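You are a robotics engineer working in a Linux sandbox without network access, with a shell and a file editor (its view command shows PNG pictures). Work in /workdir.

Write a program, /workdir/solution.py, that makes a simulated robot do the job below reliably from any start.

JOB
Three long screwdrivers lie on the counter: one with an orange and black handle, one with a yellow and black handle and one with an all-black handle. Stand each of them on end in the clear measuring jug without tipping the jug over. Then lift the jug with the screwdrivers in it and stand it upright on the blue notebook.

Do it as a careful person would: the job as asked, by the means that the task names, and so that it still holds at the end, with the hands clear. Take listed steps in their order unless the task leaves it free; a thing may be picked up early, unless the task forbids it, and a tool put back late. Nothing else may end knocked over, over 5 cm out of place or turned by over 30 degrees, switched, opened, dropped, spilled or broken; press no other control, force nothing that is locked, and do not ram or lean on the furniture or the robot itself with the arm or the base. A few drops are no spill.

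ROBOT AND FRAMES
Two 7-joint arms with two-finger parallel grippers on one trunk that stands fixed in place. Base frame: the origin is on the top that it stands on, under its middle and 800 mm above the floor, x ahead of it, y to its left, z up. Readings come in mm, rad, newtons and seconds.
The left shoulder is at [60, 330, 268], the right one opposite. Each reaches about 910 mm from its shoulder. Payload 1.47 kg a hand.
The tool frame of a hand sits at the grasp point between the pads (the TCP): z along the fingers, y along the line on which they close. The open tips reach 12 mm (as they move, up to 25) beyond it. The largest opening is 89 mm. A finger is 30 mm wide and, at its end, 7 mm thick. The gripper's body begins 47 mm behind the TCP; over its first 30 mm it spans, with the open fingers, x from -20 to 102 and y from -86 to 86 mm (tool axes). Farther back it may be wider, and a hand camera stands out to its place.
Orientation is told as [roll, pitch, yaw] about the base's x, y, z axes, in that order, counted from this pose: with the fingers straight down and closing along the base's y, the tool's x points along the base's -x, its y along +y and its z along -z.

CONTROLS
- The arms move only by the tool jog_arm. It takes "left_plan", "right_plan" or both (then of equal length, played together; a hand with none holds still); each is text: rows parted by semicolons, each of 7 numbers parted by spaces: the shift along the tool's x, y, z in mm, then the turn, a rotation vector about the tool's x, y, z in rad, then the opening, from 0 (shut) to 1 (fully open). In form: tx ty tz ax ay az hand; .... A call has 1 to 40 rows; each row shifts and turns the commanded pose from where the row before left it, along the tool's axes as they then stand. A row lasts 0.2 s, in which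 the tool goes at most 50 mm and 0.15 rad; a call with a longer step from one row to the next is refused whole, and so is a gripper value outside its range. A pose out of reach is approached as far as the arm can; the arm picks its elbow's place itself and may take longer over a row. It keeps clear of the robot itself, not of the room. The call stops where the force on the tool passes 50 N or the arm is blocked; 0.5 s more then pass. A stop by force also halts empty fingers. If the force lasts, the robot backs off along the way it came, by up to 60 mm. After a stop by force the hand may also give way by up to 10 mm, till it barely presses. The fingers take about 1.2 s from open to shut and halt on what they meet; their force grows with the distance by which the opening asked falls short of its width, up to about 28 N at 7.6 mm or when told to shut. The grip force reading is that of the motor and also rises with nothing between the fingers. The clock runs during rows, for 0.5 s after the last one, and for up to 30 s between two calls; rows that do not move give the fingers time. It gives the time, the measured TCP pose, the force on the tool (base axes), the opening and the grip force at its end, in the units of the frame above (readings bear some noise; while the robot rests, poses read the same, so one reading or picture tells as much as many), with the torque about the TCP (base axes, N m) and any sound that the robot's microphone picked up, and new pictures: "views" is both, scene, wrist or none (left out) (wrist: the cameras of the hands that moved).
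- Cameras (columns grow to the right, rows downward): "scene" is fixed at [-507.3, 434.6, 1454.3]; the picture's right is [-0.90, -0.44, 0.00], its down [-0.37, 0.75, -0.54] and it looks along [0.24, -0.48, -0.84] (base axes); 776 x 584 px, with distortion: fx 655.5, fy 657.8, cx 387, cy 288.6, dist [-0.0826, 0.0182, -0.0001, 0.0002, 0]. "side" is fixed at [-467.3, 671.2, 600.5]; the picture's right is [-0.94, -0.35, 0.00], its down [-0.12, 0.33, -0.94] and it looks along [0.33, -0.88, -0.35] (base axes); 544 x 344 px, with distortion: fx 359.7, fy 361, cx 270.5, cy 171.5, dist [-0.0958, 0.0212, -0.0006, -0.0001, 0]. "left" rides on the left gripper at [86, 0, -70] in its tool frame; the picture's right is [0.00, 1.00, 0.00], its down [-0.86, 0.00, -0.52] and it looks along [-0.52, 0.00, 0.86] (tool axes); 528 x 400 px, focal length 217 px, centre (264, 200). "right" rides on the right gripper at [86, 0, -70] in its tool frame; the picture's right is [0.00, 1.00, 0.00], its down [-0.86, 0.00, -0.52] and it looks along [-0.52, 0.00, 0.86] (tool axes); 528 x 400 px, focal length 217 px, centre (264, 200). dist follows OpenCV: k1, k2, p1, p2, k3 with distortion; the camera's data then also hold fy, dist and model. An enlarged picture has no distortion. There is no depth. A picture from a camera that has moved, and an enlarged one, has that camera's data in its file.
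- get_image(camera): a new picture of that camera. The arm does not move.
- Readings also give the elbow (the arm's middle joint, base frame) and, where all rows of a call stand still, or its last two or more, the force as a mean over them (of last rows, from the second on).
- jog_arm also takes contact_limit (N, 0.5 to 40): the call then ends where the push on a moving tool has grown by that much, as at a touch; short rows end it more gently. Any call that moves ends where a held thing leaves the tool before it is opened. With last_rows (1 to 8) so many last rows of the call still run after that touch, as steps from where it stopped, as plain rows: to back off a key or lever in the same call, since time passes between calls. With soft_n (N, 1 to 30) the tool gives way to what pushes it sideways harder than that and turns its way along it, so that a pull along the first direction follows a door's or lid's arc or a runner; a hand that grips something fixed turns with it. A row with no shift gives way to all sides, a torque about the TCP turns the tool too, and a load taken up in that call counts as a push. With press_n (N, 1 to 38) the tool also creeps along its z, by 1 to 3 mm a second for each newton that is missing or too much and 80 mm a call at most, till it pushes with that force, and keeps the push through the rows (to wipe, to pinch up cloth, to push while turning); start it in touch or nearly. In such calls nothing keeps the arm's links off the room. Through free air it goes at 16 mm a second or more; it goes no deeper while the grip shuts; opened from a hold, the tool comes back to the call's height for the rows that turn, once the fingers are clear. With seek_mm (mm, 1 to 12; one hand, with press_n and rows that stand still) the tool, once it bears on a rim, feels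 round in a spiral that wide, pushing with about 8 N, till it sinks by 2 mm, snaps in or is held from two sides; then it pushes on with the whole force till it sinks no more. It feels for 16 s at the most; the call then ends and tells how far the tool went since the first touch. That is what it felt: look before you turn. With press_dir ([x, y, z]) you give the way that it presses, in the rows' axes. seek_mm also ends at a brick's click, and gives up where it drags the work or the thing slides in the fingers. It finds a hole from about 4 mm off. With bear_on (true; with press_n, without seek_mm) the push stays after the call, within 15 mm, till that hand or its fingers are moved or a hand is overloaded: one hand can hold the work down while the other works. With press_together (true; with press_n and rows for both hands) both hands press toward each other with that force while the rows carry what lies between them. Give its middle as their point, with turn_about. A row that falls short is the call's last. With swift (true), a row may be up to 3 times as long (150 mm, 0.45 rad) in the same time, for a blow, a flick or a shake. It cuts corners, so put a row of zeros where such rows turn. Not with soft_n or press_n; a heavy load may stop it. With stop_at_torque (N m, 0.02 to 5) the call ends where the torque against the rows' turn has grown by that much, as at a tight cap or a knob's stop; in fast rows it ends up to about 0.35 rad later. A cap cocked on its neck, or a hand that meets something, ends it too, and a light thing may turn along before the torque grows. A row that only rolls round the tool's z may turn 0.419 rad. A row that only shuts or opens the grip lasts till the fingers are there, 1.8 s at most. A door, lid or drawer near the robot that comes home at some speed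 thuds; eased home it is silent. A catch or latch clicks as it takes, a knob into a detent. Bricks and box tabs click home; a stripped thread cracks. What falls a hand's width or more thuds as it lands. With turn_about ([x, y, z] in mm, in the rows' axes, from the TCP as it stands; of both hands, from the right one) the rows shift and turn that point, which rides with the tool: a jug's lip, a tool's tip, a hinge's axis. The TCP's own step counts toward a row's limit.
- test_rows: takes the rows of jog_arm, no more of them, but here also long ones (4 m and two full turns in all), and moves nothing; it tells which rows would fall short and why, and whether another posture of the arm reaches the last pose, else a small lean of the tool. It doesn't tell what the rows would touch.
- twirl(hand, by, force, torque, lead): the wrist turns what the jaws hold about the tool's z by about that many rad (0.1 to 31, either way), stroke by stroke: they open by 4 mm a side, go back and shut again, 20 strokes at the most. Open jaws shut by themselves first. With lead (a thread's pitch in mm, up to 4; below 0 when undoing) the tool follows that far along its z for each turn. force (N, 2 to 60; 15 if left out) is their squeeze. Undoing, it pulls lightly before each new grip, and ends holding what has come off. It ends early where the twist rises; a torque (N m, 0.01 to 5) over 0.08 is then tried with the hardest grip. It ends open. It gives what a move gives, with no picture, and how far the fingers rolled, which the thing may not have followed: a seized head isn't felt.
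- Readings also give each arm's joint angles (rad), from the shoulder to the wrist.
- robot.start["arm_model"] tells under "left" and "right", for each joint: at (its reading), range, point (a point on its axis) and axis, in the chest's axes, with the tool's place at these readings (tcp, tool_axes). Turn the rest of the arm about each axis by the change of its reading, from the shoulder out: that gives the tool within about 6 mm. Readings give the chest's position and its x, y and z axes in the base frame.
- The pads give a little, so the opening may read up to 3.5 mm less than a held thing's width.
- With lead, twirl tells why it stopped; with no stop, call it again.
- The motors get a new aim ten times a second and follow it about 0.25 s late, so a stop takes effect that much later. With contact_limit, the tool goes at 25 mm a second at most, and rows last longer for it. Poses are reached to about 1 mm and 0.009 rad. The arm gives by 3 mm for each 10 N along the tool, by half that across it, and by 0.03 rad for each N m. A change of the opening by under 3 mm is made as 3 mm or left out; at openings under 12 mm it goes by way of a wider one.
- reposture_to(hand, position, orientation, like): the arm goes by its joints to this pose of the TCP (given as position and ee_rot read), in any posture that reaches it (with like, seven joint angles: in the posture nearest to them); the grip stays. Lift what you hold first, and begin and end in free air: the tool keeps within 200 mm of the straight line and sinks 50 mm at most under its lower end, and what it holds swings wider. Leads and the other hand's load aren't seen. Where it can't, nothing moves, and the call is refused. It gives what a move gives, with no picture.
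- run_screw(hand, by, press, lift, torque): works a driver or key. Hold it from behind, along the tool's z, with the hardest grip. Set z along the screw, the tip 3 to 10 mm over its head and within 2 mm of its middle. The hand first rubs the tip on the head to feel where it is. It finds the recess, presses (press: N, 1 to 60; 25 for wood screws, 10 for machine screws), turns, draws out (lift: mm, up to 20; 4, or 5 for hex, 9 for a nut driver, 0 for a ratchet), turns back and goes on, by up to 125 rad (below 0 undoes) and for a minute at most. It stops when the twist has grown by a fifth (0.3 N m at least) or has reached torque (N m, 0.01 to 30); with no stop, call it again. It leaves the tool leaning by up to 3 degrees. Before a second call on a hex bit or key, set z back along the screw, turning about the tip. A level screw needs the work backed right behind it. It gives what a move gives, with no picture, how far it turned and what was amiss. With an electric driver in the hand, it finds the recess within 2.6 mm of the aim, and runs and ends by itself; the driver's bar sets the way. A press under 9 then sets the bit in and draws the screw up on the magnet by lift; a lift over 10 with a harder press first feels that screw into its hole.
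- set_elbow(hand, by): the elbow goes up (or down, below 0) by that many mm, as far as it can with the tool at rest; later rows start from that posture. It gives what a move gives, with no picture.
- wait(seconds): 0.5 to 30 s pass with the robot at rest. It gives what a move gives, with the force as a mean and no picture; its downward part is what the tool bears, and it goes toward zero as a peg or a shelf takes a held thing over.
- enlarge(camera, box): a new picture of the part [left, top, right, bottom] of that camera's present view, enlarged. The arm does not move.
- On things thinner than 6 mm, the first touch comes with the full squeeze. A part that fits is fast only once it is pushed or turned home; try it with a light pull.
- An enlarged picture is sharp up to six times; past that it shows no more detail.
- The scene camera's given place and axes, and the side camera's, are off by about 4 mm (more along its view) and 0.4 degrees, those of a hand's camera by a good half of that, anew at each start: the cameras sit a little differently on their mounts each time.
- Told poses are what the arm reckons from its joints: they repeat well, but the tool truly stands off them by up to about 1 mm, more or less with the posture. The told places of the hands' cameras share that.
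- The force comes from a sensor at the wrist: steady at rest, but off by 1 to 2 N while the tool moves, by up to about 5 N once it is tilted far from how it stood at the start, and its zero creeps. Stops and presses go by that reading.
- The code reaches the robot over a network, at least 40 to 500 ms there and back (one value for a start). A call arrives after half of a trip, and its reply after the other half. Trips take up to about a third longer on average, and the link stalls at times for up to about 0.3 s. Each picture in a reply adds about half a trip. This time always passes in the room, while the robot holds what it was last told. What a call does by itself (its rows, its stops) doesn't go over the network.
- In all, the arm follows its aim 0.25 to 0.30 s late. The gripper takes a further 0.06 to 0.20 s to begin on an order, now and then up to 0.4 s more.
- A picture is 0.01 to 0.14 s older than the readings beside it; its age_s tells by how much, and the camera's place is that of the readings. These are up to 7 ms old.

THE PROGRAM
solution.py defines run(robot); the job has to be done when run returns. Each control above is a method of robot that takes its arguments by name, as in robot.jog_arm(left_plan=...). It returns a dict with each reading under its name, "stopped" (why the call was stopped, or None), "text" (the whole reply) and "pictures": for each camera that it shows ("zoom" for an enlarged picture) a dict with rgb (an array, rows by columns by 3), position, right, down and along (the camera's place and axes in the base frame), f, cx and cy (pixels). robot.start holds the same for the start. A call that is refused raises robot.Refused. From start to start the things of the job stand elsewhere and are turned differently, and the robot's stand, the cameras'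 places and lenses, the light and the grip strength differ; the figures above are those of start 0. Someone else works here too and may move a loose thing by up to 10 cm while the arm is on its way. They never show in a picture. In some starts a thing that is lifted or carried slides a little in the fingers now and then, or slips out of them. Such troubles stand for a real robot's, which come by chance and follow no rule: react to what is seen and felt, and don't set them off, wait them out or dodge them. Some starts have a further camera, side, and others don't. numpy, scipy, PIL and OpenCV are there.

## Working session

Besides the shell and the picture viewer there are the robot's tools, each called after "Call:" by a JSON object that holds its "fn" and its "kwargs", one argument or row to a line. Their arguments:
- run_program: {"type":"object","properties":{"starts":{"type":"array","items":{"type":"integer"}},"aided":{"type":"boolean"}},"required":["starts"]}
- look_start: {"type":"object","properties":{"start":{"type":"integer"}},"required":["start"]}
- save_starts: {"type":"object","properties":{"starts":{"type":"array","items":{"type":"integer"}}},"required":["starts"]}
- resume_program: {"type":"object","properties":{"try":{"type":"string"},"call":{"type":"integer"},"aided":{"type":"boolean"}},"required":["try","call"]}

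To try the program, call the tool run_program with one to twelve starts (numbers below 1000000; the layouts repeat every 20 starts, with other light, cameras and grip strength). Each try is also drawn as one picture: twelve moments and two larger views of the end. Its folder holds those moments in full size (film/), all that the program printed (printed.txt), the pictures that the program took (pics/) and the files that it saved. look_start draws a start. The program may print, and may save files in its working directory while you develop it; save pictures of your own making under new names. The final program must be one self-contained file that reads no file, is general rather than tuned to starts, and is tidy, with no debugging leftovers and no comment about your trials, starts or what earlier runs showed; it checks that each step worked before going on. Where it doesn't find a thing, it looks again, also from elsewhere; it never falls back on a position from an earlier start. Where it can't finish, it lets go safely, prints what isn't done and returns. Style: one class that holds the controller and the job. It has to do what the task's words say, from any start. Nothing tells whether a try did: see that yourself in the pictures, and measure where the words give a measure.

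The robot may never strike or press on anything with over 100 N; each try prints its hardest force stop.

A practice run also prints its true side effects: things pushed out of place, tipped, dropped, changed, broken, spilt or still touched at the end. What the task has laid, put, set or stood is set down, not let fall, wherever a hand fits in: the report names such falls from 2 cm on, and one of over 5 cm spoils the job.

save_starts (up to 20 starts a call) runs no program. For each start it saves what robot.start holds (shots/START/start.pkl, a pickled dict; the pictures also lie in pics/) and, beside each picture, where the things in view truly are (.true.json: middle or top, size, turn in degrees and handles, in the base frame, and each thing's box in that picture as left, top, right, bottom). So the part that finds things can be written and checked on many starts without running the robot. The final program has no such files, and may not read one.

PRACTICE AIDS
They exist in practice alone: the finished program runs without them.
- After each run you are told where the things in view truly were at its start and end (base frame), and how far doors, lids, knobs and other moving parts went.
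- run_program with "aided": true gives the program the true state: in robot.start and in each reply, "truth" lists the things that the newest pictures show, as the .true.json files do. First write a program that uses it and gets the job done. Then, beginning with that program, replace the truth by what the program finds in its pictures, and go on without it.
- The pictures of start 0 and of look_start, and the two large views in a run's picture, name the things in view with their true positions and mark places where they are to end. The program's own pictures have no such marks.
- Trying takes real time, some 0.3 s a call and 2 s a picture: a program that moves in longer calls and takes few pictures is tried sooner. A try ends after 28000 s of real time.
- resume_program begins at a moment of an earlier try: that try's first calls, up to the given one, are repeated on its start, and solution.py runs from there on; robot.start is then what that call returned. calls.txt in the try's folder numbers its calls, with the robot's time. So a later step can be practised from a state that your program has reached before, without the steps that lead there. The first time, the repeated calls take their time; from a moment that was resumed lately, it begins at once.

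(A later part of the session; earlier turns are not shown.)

View /workdir/my/a.png

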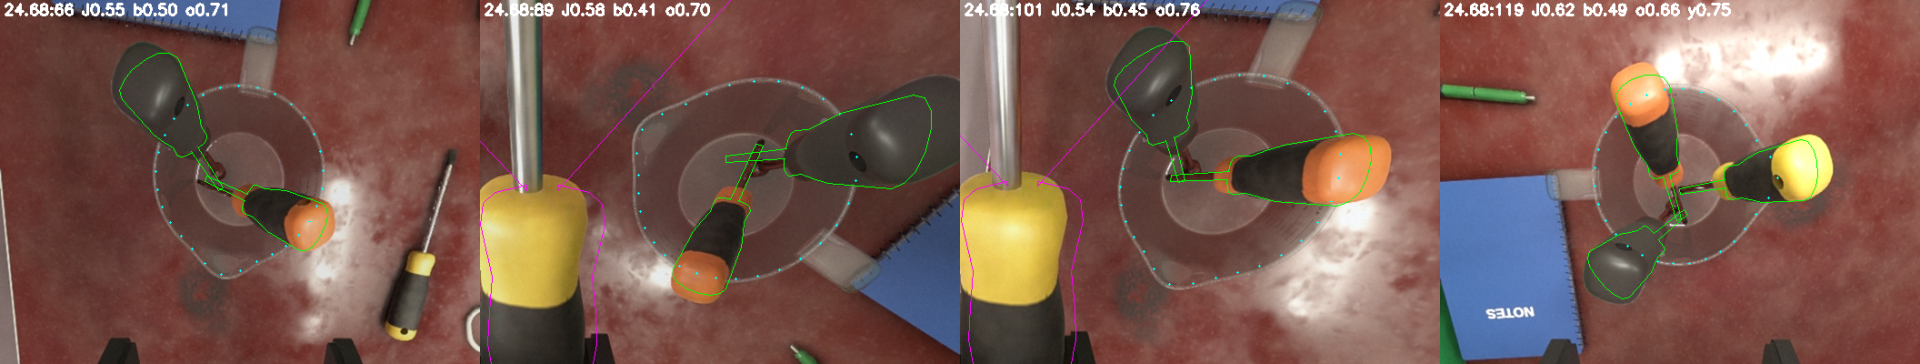

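```bash
cd /workdir; wc -l src/*.py; cat src/1_head.py src/2_motion.py
```

```text
  200 src/1_head.py
  384 src/2_motion.py
  359 src/3_vision.py
  588 src/4_job.py
    4 src/5_tail.py
 1535 total
"""Stand three screwdrivers in the measuring jug, then stand the jug on the notebook.

Things are found by fitting their shapes to the pictures. Each screwdriver is taken near the butt, lowered
tip first until it touches the jug's floor, and left leaning on the rim. The jug is then pinched at a free
part of its wall and carried low. All moves are planned against a sphere model of the robot and a height
map of the counter. Lengths are in mm, angles in rad, and poses are 4 x 4 matrices in the base frame.
"""
import itertools

import cv2
import numpy as np
from scipy import ndimage, signal
from scipy.spatial.transform import Rotation

UP = np.array([0.0, 0.0, 1.0])
HANDS = ("left", "right")
NO_SPHERES = np.zeros((0, 4))

# The robot. Capsules are (end, end, radius); the arm's are given per link for the right arm at zero
# joint angles, from the shoulder. The left arm is its mirror image.
TOOL_AT_REST = np.diag([-1.0, 1.0, -1.0])
FULL_GAP = 89.0
CAMERA_IN_TOOL = np.array([86.0, 0.0, -70.0])
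JOINT_LEVERS = np.array([600.0, 600.0, 450.0, 500.0, 250.0, 300.0, 150.0])
LINK_CAPSULES = {
    0: [((0, 0, -232), (0, 0, -110), 48), ((-55, 0, -243), (-80, 0, -243), 24)],
    1: [((0, 0, -75), (0, 0, 0), 50), ((0, 30, 0), (0, 30, 0), 52)],
    2: [((0, 75, 0), (0, 80, 100), 50), ((0, 40, 108), (0, 0, 115), 50), ((0, 0, 150), (0, 0, 190), 48)],
    3: [((10, 0, 225), (20, 0, 260), 47), ((52, 0, 293), (52, 0, 293), 47)],
    4: [((52, -34, 293), (52, -68, 293), 47), ((32, -67, 316), (-25, -65, 385), 46),
        ((-25, -32, 392), (-25, 0, 400), 45), ((-25, 0, 440), (-25, 0, 480), 44)],
    5: [((-25, -15, 505), (-25, -58, 575), 40), ((-25, -60, 605), (-25, -62, 635), 40)],
    6: [((-25, 0, 635), (-101, 0, 630), 44), ((-101, 0, 660), (-101, 0, 720), 42)],
}
MAST_CAPSULES = [((0, 0, 25), (0, 0, 60), 50), ((-90, 0, 100), (50, 0, 100), 40), ((0, 0, 100), (-162, 0, 695), 26),
                 ((-162, 0, 695), (-164, 0, 860), 30)]
MAST_HEAD = np.array([(-164.0, 0.0, 840.0, 135.0)])
HAND_BODY = np.array([(0, -24, -72, 29), (0, 24, -72, 29), (0, 0, -70, 27), (0, -20, -100, 33), (0, 20, -100, 33),
                      (0, -14, -128, 35), (0, 14, -128, 35), (0, -45, -166, 13), (0, 45, -166, 13),
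                      (-45, 0, -92, 22), (-45, 0, -112, 22), (45, 0, -115, 10), (62, 0, -102, 10),
                      (86, 0, -84, 21)], float)
FINGER_SPHERES = 18
ARM_MARGIN, TRAVEL_MARGIN, BODY_MARGIN = 12.0, 25.0, 36.0
# A carried screwdriver keeps this many times its height away from the counter's open edges.
EDGE_SHYNESS = 0.65
# Between these joint angles, and with the tool below this height, the arm takes just the posture that is asked.
EASY_JOINTS = np.array([(-2.7, -0.9, -2.7, 1.0, -2.7, -1.1, -2.7), (2.7, 0.9, 2.7, 2.85, 2.7, 2.2, 2.7)])
EASY_HEIGHT = 680.0
# Parts of one arm that must stay apart: (from this link outwards, from the links in this range, by this much).
SELF_MARGINS = ((4, 0, 2, 8.0), (6, 0, 2, BODY_MARGIN), (5, 2, 3, 25.0), (6, 3, 4, 8.0), (7, 4, 6, 8.0))

# The things. A screwdriver's pose is (butt, unit axis towards the tip); stations are counted from the butt.
DRIVERS = {
    "orange": {"length": 204.0, "shaft": 3.0, "end": 3.0, "station": 32.0},
    "yellow": {"length": 214.0, "shaft": 3.0, "end": 3.0, "station": 36.0},
    "black": {"length": 229.0, "shaft": 3.5, "end": 7.0, "station": 40.0},
}
HANDLE_PROFILE = ([0, 2, 6, 12, 55, 70, 83, 98, 103, 105.5, 107],
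                  [4, 10, 14.5, 16.7, 16.3, 14.3, 12.1, 13.1, 11.9, 9.2, 3])
HANDLE_SEAMS, HANDLE_SPHERES, LYING_HEIGHT = (17.5, 83.0), 7, 15.5
# The jug's pose is (x, y, direction of its handle, height of its foot).
JUG_HEIGHT, JUG_FLOOR, RIM_RADIUS, FOOT_RADIUS = 145.0, 3.0, 59.0, 49.0
JUG_CAPSULES = [((68, 0, 127), (88, 0, 125), 12), ((93, 0, 112), (93, 0, 42), 12),
                ((-56, -20, 141), (-68, 0, 141), 5), ((-56, 20, 141), (-68, 0, 141), 5)]
NOTEBOOK_HALF, NOTEBOOK_TOP = np.array([77.5, 105.0]), 13.0

# The map of the room.
CELL, MAP_HALF, MAP_TOP, FLAT_CLUTTER = 10.0, 1100.0, 200.0, 20.0
END_WALL_GAP = 85.0

# Matches that count as seen.
SEEN_LYING, SEEN_STANDING, SEEN_NOTEBOOK = 0.42, 0.35, 0.55
SEEN_HELD, GLIMPSED_HELD, SEEN_JUG, GLIMPSED_JUG = 0.46, 0.34, 0.33, 0.25

# The hand's openings, and how the job is done.
PICK_GAPS, RELEASE_GAP, PINCH_GAP = (62.0, 48.0), 60.0, 28.0
HOVER, CARRY_HEIGHT, PINCH_DEPTH, OVER_HANDLES = 85.0, 38.0, 10.0, 130.0
MOST_SETBACKS, MOST_VAIN_SEARCHES = 15, 6


def unit(vectors):
    vectors = np.asarray(vectors, float)
    return vectors / np.maximum(np.linalg.norm(vectors, axis=-1, keepdims=True), 1e-9)


def heading(angles):
    angles = np.asarray(angles, float)
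    return np.stack([np.cos(angles), np.sin(angles), np.zeros_like(angles)], -1)


def bearing(vectors):
    return np.arctan2(vectors[..., 1], vectors[..., 0])


def angle_between(a, b):
    return np.abs((a - b + np.pi) % (2 * np.pi) - np.pi)


def lattice(*values):
    return np.array(list(itertools.product(*values)), float)


def ramp(values, zero, one):
    return np.clip((values - zero) / (one - zero), 0.0, 1.0)


def rim_radius(from_spout):
    return RIM_RADIUS + 11.8 * np.exp(-(from_spout / 0.3) ** 2)


def handle_width(station):
    """The gap between pads that hold a handle's broad sides at a station."""
    return 2 * np.interp(station - 8, *HANDLE_PROFILE)


def make_pose(origin, z_axis, x_hint):
    """Poses with the given z axes and with x axes as near to the hints as can be."""
    origin, z_axis, x_hint = np.broadcast_arrays(origin, unit(z_axis), x_hint)
    y_axis = unit(np.cross(z_axis, x_hint))
    pose = np.zeros(origin.shape[:-1] + (4, 4))
    pose[..., :3, :] = np.stack([np.cross(y_axis, z_axis), y_axis, z_axis, origin], -1)
    pose[..., 3, 3] = 1.0
    return pose


def shifted(pose, shift):
    pose = np.array(pose)
    pose[..., :3, 3] += shift
    return pose


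def placed(pose, spheres):
    """Spheres (x, y, z, radius), given in a pose's frame, in the frame that the pose is given in."""
    centres = spheres[:, :3] @ np.swapaxes(pose[..., :3, :3], -1, -2) + pose[..., None, :3, 3]
    return np.concatenate([centres, np.broadcast_to(spheres[:, 3:], centres.shape[:-1] + (1,))], -1)


def carried(pose, driver):
    """A screwdriver's butt and axis, given in a pose's frame, in the frame that the pose is given in."""
    return pose[:3, :3] @ driver[0] + pose[:3, 3], pose[:3, :3] @ driver[1]


def capsule_spheres(capsules):
    rows = []
    for start, end, radius in capsules:
        count = int(np.ceil(np.linalg.norm(np.subtract(end, start)) / (0.9 * radius + 3))) + 1
        rows += [(*centre, radius) for centre in np.linspace(start, end, count)]
    return np.array(rows)


def sphere_gaps(spheres, others):
    """The distance from each sphere's surface to the nearest surface among the others."""
    spheres, others = spheres.astype(np.float32), others.astype(np.float32)
    a, b = spheres[..., :3], others[..., :3]
    squares = a @ (-2 * np.swapaxes(b, -1, -2)) + (a * a).sum(-1)[..., None] + (b * b).sum(-1)[..., None, :]
    return (np.sqrt(np.abs(squares)) - others[..., None, :, 3]).min(-1, initial=1e3) - spheres[..., 3]


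def best_of(fits):
    return max(fits, key=lambda fit: fit[0])


def refine(score, guess, steps, rounds=6):
    """Climb from a guess to the nearest peak of a score that takes many parameter rows at once."""
    offsets = lattice(*[(0, -1, 1)] * len(guess)) * steps
    for _ in range(rounds):
        for _ in range(3):
            values = score(guess + offsets)
            guess = guess + offsets[values.argmax()]
            if values.argmax() == 0:
                break
        offsets = offsets * 0.55
    return values.max(), guess


class ScrewdriverJob:
    """The controller and the job. A step that fails raises RuntimeError and is tried anew by its caller."""

    def __init__(self, robot):
        self.robot = robot
        self.readings = dict(robot.start)
        self.random = np.random.default_rng(0)
        self.arms = {hand: self.read_arm(hand) for hand in HANDS}
        self.opening = {hand: FULL_GAP for hand in HANDS}
        self.load = {hand: NO_SPHERES for hand in HANDS}
        self.lying, self.standing = {}, {}
        self.jug = self.notebook = self.held = self.busy_hand = None
        self.scene_error = np.zeros(2)
        self.setbacks = dict.fromkeys([*DRIVERS, "jug"], 0)
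        self.vain_searches, self.variety = 0, 0.0
        self.dead_ends, self.bumps = [], NO_SPHERES
        self.finished = False
        scene = robot.start["pictures"]["scene"]
        self.focus = scene["position"] - scene["along"] * scene["position"][2] / scene["along"][2]
        ticks = np.arange(-MAP_HALF, MAP_HALF + 1, CELL)
        self.cells = lattice(ticks, ticks, [0]).reshape(len(ticks), len(ticks), 3)
        self.heights = np.full(self.cells.shape[:2], MAP_TOP)
        self.counter = np.zeros(self.cells.shape[:2], bool)
        self.extent = self.clutter_distance = None
        self.walls, self.edges = [], []

    # ------------------------------------------------------------------ readings and kinematics

    def call(self, control, **arguments):
        reply = getattr(self.robot, control)(**arguments)
        self.readings.update(reply)
        return reply

    def joints(self, hand):
        return np.array(self.readings[hand + "_joint angles"], float)

    def gap(self, hand):
        return self.readings[hand + "_finger_gap"]

    def pose(self, hand):
        pose = np.eye(4)
        pose[:3, :3] = Rotation.from_euler("xyz", self.readings[hand + "_ee_rot"]).as_matrix() @ TOOL_AT_REST
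        pose[:3, 3] = self.readings[hand + "_position"]
        return pose

    def borne_weight(self, hand):
        return -self.call("wait", seconds=0.6)[hand + "_wrist_force"][2]

    def read_arm(self, hand):
        """The arm's joint screws, limits and link spheres, all in the base frame at the model's readings."""
        model = self.robot.start["arm_model"][hand]
        axes, points = unit(model["axis"]), np.array(model["point"]) + self.robot.start["chest position"]
        twists = np.zeros((7, 4, 4))
        twists[:, :3, :3] = np.cross(np.eye(3), axes[:, None])
        twists[:, :3, 3] = np.cross(points, axes)
        tool = make_pose(np.add(model["tcp"], self.robot.start["chest position"]), model["tool_axes"][2],
                         model["tool_axes"][0])
        limits = np.array(model["range"]) + [0.1, -0.1]
        limits[3, 0] = 0.6
        arm = {"axes": axes, "points": points, "twists": twists, "tool": tool, "at": np.array(model["at"]),
               "limits": limits, "shoulder": points[0]}
        upright = self.link_frames(arm, np.zeros(7))
        arm["links"] = [placed(np.linalg.inv(upright[link]),
                               capsule_spheres(capsules) * [1, np.sign(axes[0, 2]), 1, 1] + [*points[0], 0])
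                        for link, capsules in LINK_CAPSULES.items()]
        arm["first"] = np.cumsum([0] + [len(spheres) for spheres in arm["links"]])
        return arm

    @staticmethod
    def link_frames(arm, joints):
        """How each of the seven links has moved, and as an eighth frame the tool's pose."""
        turn = (joints - arm["at"])[..., None, None]
        steps = np.eye(4) + np.sin(turn) * arm["twists"] + (1 - np.cos(turn)) * (arm["twists"] @ arm["twists"])
        frames = [np.broadcast_to(np.eye(4), joints.shape[:-1] + (4, 4))]
        for joint in range(7):
            frames.append(frames[-1] @ steps[..., joint, :, :])
        frames[7] = frames[7] @ arm["tool"]
        return np.stack(frames, -3)

    def tool_pose(self, hand, joints):
        return self.link_frames(self.arms[hand], joints)[..., 7, :, :]

    def jacobian(self, hand, joints):
        """The tool's poses and Jacobians, with shifts counted in units of 300 mm."""
        arm = self.arms[hand]
        frames = self.link_frames(arm, joints)
        axes = (frames[:, :7, :3, :3] @ arm["axes"][..., None])[..., 0]
        points = (frames[:, :7, :3, :3] @ arm["points"][..., None])[..., 0] + frames[:, :7, :3, 3]
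        shifts = np.cross(axes, frames[:, 7:, :3, 3] - points) / 300
        return frames[:, 7], np.concatenate([shifts, axes], -1).swapaxes(1, 2)

    def solve(self, hand, goals, seeds, rounds):
        """Joint angles near the seeds that reach the goal poses, and which of them do."""
        low, high = self.arms[hand]["limits"].T
        joints, errors = np.array(seeds), np.ones(len(seeds))
        active = np.arange(len(seeds))
        for _ in range(rounds):
            poses, jacobians = self.jacobian(hand, joints[active])
            turns = Rotation.from_matrix(goals[active, :3, :3] @ poses[:, :3, :3].swapaxes(1, 2)).as_rotvec()
            error = np.concatenate([(goals[active, :3, 3] - poses[:, :3, 3]) / 300, turns], -1)
            errors[active] = np.linalg.norm(error, axis=1)
            going = errors[active] > 1e-3
            active, error, jacobians = active[going], error[going], jacobians[going]
            if not len(active):
                break
            damping = (1e-3 + 0.03 * errors[active, None, None]) * np.eye(6)
            step = jacobians.swapaxes(1, 2) @ np.linalg.solve(jacobians @ jacobians.swapaxes(1, 2) + damping,
                                                              error[..., None])
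            joints[active] = np.clip(joints[active] + np.clip(step[..., 0], -0.5, 0.5), low, high)
        return joints, errors < 4e-3

    # ------------------------------------------------------------------ shapes and clearances

    @staticmethod
    def hand_spheres(gap):
        """The hand in the tool's frame; the fingers come first."""
        half, reach = gap / 2, 25 - 13 * (min(gap, FULL_GAP) / FULL_GAP) ** 2.7
        finger = [(x, half + 3.5, reach - 4, 4) for x in (-11.5, 0, 11.5)]
        finger += [(x, half + 6, reach - back, 7) for x in (-8.5, 8.5) for back in (15, 30)]
        finger += [(x, half + 10, reach - 46, 10) for x in (-6, 6)]
        knuckle = [(0, half + 25, reach - 61, 12), (0, 42 + 0.39 * gap, reach - 69 - 0.14 * gap, 12)]
        parts = [np.array(part) * [1, side, 1, 1] for part in (finger, knuckle) for side in (-1, 1)]
        return np.vstack(parts + [HAND_BODY])

    @staticmethod
    def driver_spheres(name, driver):
        size = DRIVERS[name]
        handle, shaft = np.linspace(15, 96, HANDLE_SPHERES), np.linspace(112, size["length"] - size["end"], 14)
        radii = np.r_[np.interp(handle, *HANDLE_PROFILE) + 0.5, np.full(14, size["shaft"] + 1)]
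        radii[-3:] = size["end"] + 1
        return np.c_[driver[0] + np.r_[handle, shaft][:, None] * driver[1], radii]

    @staticmethod
    def jug_pose(jug):
        return make_pose([jug[0], jug[1], jug[3]], UP, heading(jug[2]))

    def jug_spheres(self):
        """The jug and what stands in it, as a load."""
        rings = [np.c_[heading(np.arange(12) * np.pi / 6) * (radius - 15) + height * UP, np.full(12, 17.0)]
                 for radius, height in ((FOOT_RADIUS, 17), (54, 70), (RIM_RADIUS, 130))]
        body = placed(self.jug_pose(self.jug), np.vstack(rings + [capsule_spheres(JUG_CAPSULES)]))
        return np.vstack([body] + [self.driver_spheres(*item) for item in self.standing.items()])

    def arm_spheres(self, hand, joints, tool_spheres):
        arm = self.arms[hand]
        frames = self.link_frames(arm, joints)
        return np.concatenate([placed(frames[..., link, :, :], spheres)
                               for link, spheres in enumerate(arm["links"] + [tool_spheres])], -2)

    def present_spheres(self, hand):
        return self.arm_spheres(hand, self.joints(hand), self.tool_spheres(hand))

    def room_gaps(self, hand, spheres, without=(), low=False):
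        """Each sphere's clearance from all but this arm. With low, the counter's top is left out."""
        other = HANDS[hand == "left"]
        solids = [capsule_spheres(MAST_CAPSULES), MAST_HEAD, self.present_spheres(other) + [0, 0, 0, BODY_MARGIN]]
        solids += [self.driver_spheres(name, driver) for name, driver in self.lying.items() if name not in without]
        centres, radii = spheres[..., :3], spheres[..., 3]
        distance = np.full(radii.shape, 1e3)
        if self.jug is not None and "jug" not in without:
            solids += [placed(self.jug_pose(self.jug), capsule_spheres(JUG_CAPSULES))]
            solids += [self.driver_spheres(*item) for item in self.standing.items()]
            height = centres[..., 2] - self.jug[3]
            level = np.clip(height, 0, JUG_HEIGHT)
            wall = FOOT_RADIUS + (RIM_RADIUS - FOOT_RADIUS) * level / JUG_HEIGHT
            distance = np.hypot(np.linalg.norm(centres[..., :2] - self.jug[:2], axis=-1) - wall, height - level) - 1.5
        for normal, offset in self.walls:
            distance = np.minimum(distance, offset - centres @ normal)
        if not low:
            distance = np.minimum(distance, centres[..., 2] - FLAT_CLUTTER / 2)
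        index = np.moveaxis((centres + [MAP_HALF, MAP_HALF, 0]) / CELL, -1, 0)
        distance = np.minimum(distance, ndimage.map_coordinates(self.clutter_distance, index, order=1, cval=1e3))
        solids, flat = np.vstack(solids), centres.reshape(-1, 3)
        near = (np.abs(solids[:, :3] - np.clip(solids[:, :3], flat.min(0), flat.max(0))) < 150).all(1)
        return np.minimum(distance - radii, sphere_gaps(spheres, solids[near]))

    def tool_clearance(self, hand, poses, tool_spheres, without=(), low=False):
        """The clearance of the hand and its load. With low, the fingers and the load may near the counter."""
        spheres = placed(poses, tool_spheres)
        gaps = self.room_gaps(hand, spheres, without, low).min(-1)
        if low:
            body = spheres[..., FINGER_SPHERES:len(self.hand_spheres(0)), :]
            gaps = np.minimum(gaps, (body[..., 2] - body[..., 3]).min(-1) - FLAT_CLUTTER / 2)
        return gaps

    def arm_clearance(self, hand, joints, tool_spheres):
        """The links' clearance from the room, and the clearance of the whole arm from itself."""
        first = self.arms[hand]["first"]
        spheres = self.arm_spheres(hand, joints, tool_spheres)
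        room = self.room_gaps(hand, spheres[..., first[2]:first[7], :]).min(-1) - ARM_MARGIN
        own = [sphere_gaps(spheres[..., first[outer]:, :], spheres[..., first[low]:first[high], :]).min(-1) - margin
               for outer, low, high, margin in SELF_MARGINS]
        return room, np.min(own, 0)

    def tool_spheres(self, hand):
        return np.vstack([self.hand_spheres(self.gap(hand)), self.load[hand]])

    # ------------------------------------------------------------------ planning

    def follow(self, hand, legs, starts, tool_spheres):
        """The cost of following each leg (a run of poses) from a posture; infinite where the arm cannot."""
        low, high = self.arms[hand]["limits"].T
        costs, joints = np.zeros(len(legs)), np.array(starts)
        alive = np.arange(len(legs))
        for step in range(legs.shape[1]):
            solved, reached = self.solve(hand, legs[alive, step], joints[alive], 12)
            reached &= np.abs(solved - joints[alive]).max(1) < 0.7
            costs[alive[~reached]] = np.inf
            alive, solved = alive[reached], solved[reached]
            if not len(alive):
                break
            room, own = self.arm_clearance(hand, solved, tool_spheres)
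            slack = np.minimum(solved - low, high - solved).min(1)
            agility = np.linalg.svd(self.jacobian(hand, solved)[1], compute_uv=False)[:, -1]
            cost = 2 * (ramp(room, 50, 0) ** 2 + ramp(own, 20, 0) + ramp(slack, 0.25, 0) + ramp(agility, 0.2, 0.05))
            costs[alive] = np.maximum(costs[alive], np.where(np.minimum(room, own) > 0, cost, np.inf))
            joints[alive] = solved
            alive = alive[np.isfinite(costs[alive])]
            if not len(alive):
                break
        return costs

    def postures(self, hand, legs, tool_spheres, tries=14, travel=0.35):
        """For each leg the best posture to begin it in, with its cost including the way there."""
        arm, present = self.arms[hand], self.joints(hand)
        goals = np.repeat(legs, tries, 0)
        seeds = self.random.uniform([-3, -1.2, -3, 1.2, -2, 0.3, -3], [3, 1.2, 3, 2.8, 2, 2.2, 3], (len(goals), 7))
        outward = bearing(goals[:, 0, :3, 3] - arm["shoulder"]) * np.sign(arm["axes"][0, 2])
        seeds[:, 2] = (outward - seeds[:, 0] + np.pi) % (2 * np.pi) - np.pi
        seeds[::tries] = present
        seeds[1::tries, :6] = present[:6]
        joints, reached = self.solve(hand, goals[:, 0], np.clip(seeds, *arm["limits"].T), 35)
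        costs = np.full(len(goals), np.inf)
        if reached.any():
            costs[reached] = self.follow(hand, goals[reached], joints[reached], tool_spheres)
        costs += 3 * np.abs(joints - np.clip(joints, *EASY_JOINTS)).sum(1) + travel * self.effort(present, joints)
        best = costs.reshape(-1, tries).argmin(1) + np.arange(len(legs)) * tries
        return joints[best], costs[best]

    def ranked(self, hand, legs, costs, tool_spheres, batches=10, travel=0.35):
        """The reachable ones among the cheapest legs, best first, as (cost, index, posture)."""
        costs = costs + self.variety * self.random.random(len(costs))
        for pose in self.dead_ends:
            costs += 3 * ramp(np.linalg.norm((legs - pose) * [120, 120, 120, 1], axis=(2, 3)).min(1), 70, 10)
        order, found = np.argsort(costs)[:min(batches * 40, np.isfinite(costs).sum())], []
        for first in range(0, len(order), 40):
            batch = order[first:first + 40]
            if len(found) > 3 and found[0][0] < costs[batch[0]] + 1.2:
                break
            joints, extra = self.postures(hand, legs[batch], tool_spheres, travel=travel)
            found += [item for item in zip(costs[batch] + extra, batch, joints) if np.isfinite(item[0])]
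            found.sort(key=lambda item: item[0])
        return found

    @staticmethod
    def effort(start, end):
        return np.linalg.norm((np.asarray(end) - start) * JOINT_LEVERS, axis=-1) / 400

    def between(self, start, end):
        return np.linspace(start, end, int(20 * self.effort(start, end)) + 2)

    def route(self, hand, goal):
        """Postures that lead clear of everything to the goal (two random trees that meet), or None."""
        start, spheres = self.joints(hand), self.tool_spheres(hand)
        ends = np.array([start, goal])
        lowest = min(self.tool_pose(hand, ends)[:, 2, 3].min() - 50, 300)
        edges = self.edges if len(self.load[hand]) and self.variety < 1.5 else []

        def margins(joints):
            poses = self.tool_pose(hand, joints)
            room, own = self.arm_clearance(hand, joints, spheres)
            level = np.minimum(poses[:, 2, 3] - lowest, EASY_HEIGHT - poses[:, 2, 3])
            inland = [offset - poses[:, :3, 3] @ (normal + EDGE_SHYNESS * UP) for normal, offset in edges]
            return np.stack([self.tool_clearance(hand, poses, spheres), room, own, level, *inland], -1)

        wanted = np.r_[TRAVEL_MARGIN, ARM_MARGIN, np.zeros(2 + len(edges))]
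        shortfall = np.maximum(wanted + 3 - margins(ends), 0)

        def clear_part(a, b):
            joints = self.between(a, b)
            nearness = ramp(self.effort(ends, joints[:, None]), 0.9, 0.25)
            blocked = (margins(joints) < wanted - (nearness[..., None] * shortfall).max(1)).any(1)
            return joints[:blocked.argmax()] if blocked.any() else joints

        def is_clear(a, b):
            return len(clear_part(a, b)) == len(self.between(a, b))

        def grow(tree, target):
            nearest = min(tree, key=lambda path: self.effort(path[-1], target))
            part = clear_part(nearest[-1], target)
            arrived = len(part) > 0 and np.allclose(part[-1], target)
            if arrived or len(part) > 5:
                tree.append(nearest + [part[-1 if arrived else -3]])
                return tree[-1], arrived
            return None, False

        if is_clear(start, goal):
            return [goal]
        trees, paths = ([[start]], [[goal]]), []
        for attempt in range(400):
            sample = start + (goal - start) * self.random.random() + self.random.normal(0, 0.25 + attempt / 150, 7)
            grown, _ = grow(trees[attempt % 2], np.clip(sample, *EASY_JOINTS))
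            if grown:
                met, arrived = grow(trees[1 - attempt % 2], grown[-1])
                if arrived:
                    paths.append(met + grown[-2::-1] if attempt % 2 else grown + met[-2::-1])
            if len(paths) >= 4 or (paths and attempt > 100):
                break
        if not paths:
            return None
        path = min(paths, key=lambda path: self.effort(path[:-1], path[1:]).sum())
        path = [point for a, b in zip(path, path[1:]) for point in np.linspace(a, b, 4)[1:]]
        corners = [start]
        while path:
            skip = next((k for k in range(len(path) - 1, 0, -1) if is_clear(corners[-1], path[k])), 0)
            corners.append(path[skip])
            path = path[skip + 1:]
        return corners[1:]

    # ------------------------------------------------------------------ moving

    def stride(self, hand, corner):
        """Go towards a posture as far as the tool's way is nearly straight. Returns the posture aimed at, or None."""
        start = self.joints(hand)
        for share in (1.0, 0.5, 0.33, 0.2, 0.1):
            end = start + share * (corner - start)
            poses = self.tool_pose(hand, np.linspace(start, end, 9))
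            way = poses[:, :3, 3]
            bow = np.linalg.norm(way - np.linspace(way[0], way[-1], 9), axis=1).max()
            if bow > 100 or way[:, 2].min() < min(way[0, 2], way[-1, 2]) - 30 or np.abs(end - start).max() > 2.2:
                continue
            angles = Rotation.from_matrix(poses[-1, :3, :3] @ TOOL_AT_REST).as_euler("xyz")
            try:
                reply = self.call("reposture_to", hand=hand, position=way[-1].tolist(), orientation=angles.tolist(),
                                  like=end.tolist())
            except self.robot.Refused:
                continue
            if reply["stopped"]:
                raise RuntimeError(reply["stopped"])
            return end
        return None

    def travel(self, hand, corners):
        """Go by the joints through the postures. Returns False if the arm does not get there."""
        for _ in range(25):
            aim = self.stride(hand, corners[0]) if corners else None
            if aim is None:
                return False
            corners = corners[np.allclose(aim, corners[0]):]
            if not corners:
                return True
            if np.abs(self.joints(hand) - aim).max() > 0.25:
                corners = self.route(hand, corners[-1])
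        return False

    def travel_to_best(self, hand, options):
        """Go to the best of the ranked options, counting detours against them, and return its index."""
        for _ in range(3):
            start, ways = self.joints(hand), []
            for rank, (cost, _, posture) in enumerate(options[:8]):
                if ways and cost > min(ways)[0] - 0.2:
                    break
                corners = self.route(hand, posture)
                if corners:
                    detour = self.effort([start] + corners[:-1], corners).sum() - self.effort(start, posture)
                    ways.append((cost + 0.5 * detour, rank, corners))
            if ways and self.travel(hand, min(ways)[2]):
                return options[min(ways)[1]][1]
            options = options[min(ways)[1] + 1 if ways else 8:]
        raise RuntimeError(f"the {hand} arm finds no way")

    def glide(self, hand, poses, step=25.0, touch=None):
        """Move the tool along straight lines through the poses, or until a touch. Returns whether it arrived."""
        rows, present = [], self.pose(hand)
        for pose in poses:
            shift = pose[:3, 3] - present[:3, 3]
            turn = Rotation.from_matrix(present[:3, :3].T @ pose[:3, :3]).as_rotvec()
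            count = int(max(np.linalg.norm(shift), np.linalg.norm(turn) * 250) / step) + 1
            for row in range(count):
                axes = present[:3, :3] @ Rotation.from_rotvec(turn * row / count).as_matrix()
                rows.append([*(shift @ axes / count), *(turn / count), self.opening[hand] / FULL_GAP])
            present = pose
        stopped = self.play(hand, rows, **({"contact_limit": touch} if touch else {}))
        return not stopped and np.linalg.norm(self.pose(hand)[:3, 3] - present[:3, 3]) < 5

    def lower(self, hand, depth, touch):
        """Lower the hand, at most by a depth, until its load rests on something. Returns whether it does."""
        goal, weight = shifted(self.pose(hand), -depth * UP), self.borne_weight(hand)
        for _ in range(5):
            height = self.pose(hand)[2, 3]
            if self.glide(hand, [goal], step=1.8, touch=touch):
                return False
            if height - self.pose(hand)[2, 3] < 2 or self.borne_weight(hand) < weight - 0.7:
                break
        return True

    def play(self, hand, rows, **options):
        for first in range(0, len(rows), 40):
            plan = "; ".join(" ".join(f"{value:.4f}" for value in row) for row in rows[first:first + 40])
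            stopped = self.call("jog_arm", **{hand + "_plan": plan}, **options)["stopped"]
            if stopped:
                return stopped
        return None

    def set_opening(self, hand, gap):
        if gap != self.opening[hand]:
            self.opening[hand] = gap
            self.play(hand, [[0, 0, 0, 0, 0, 0, gap / FULL_GAP]])
```

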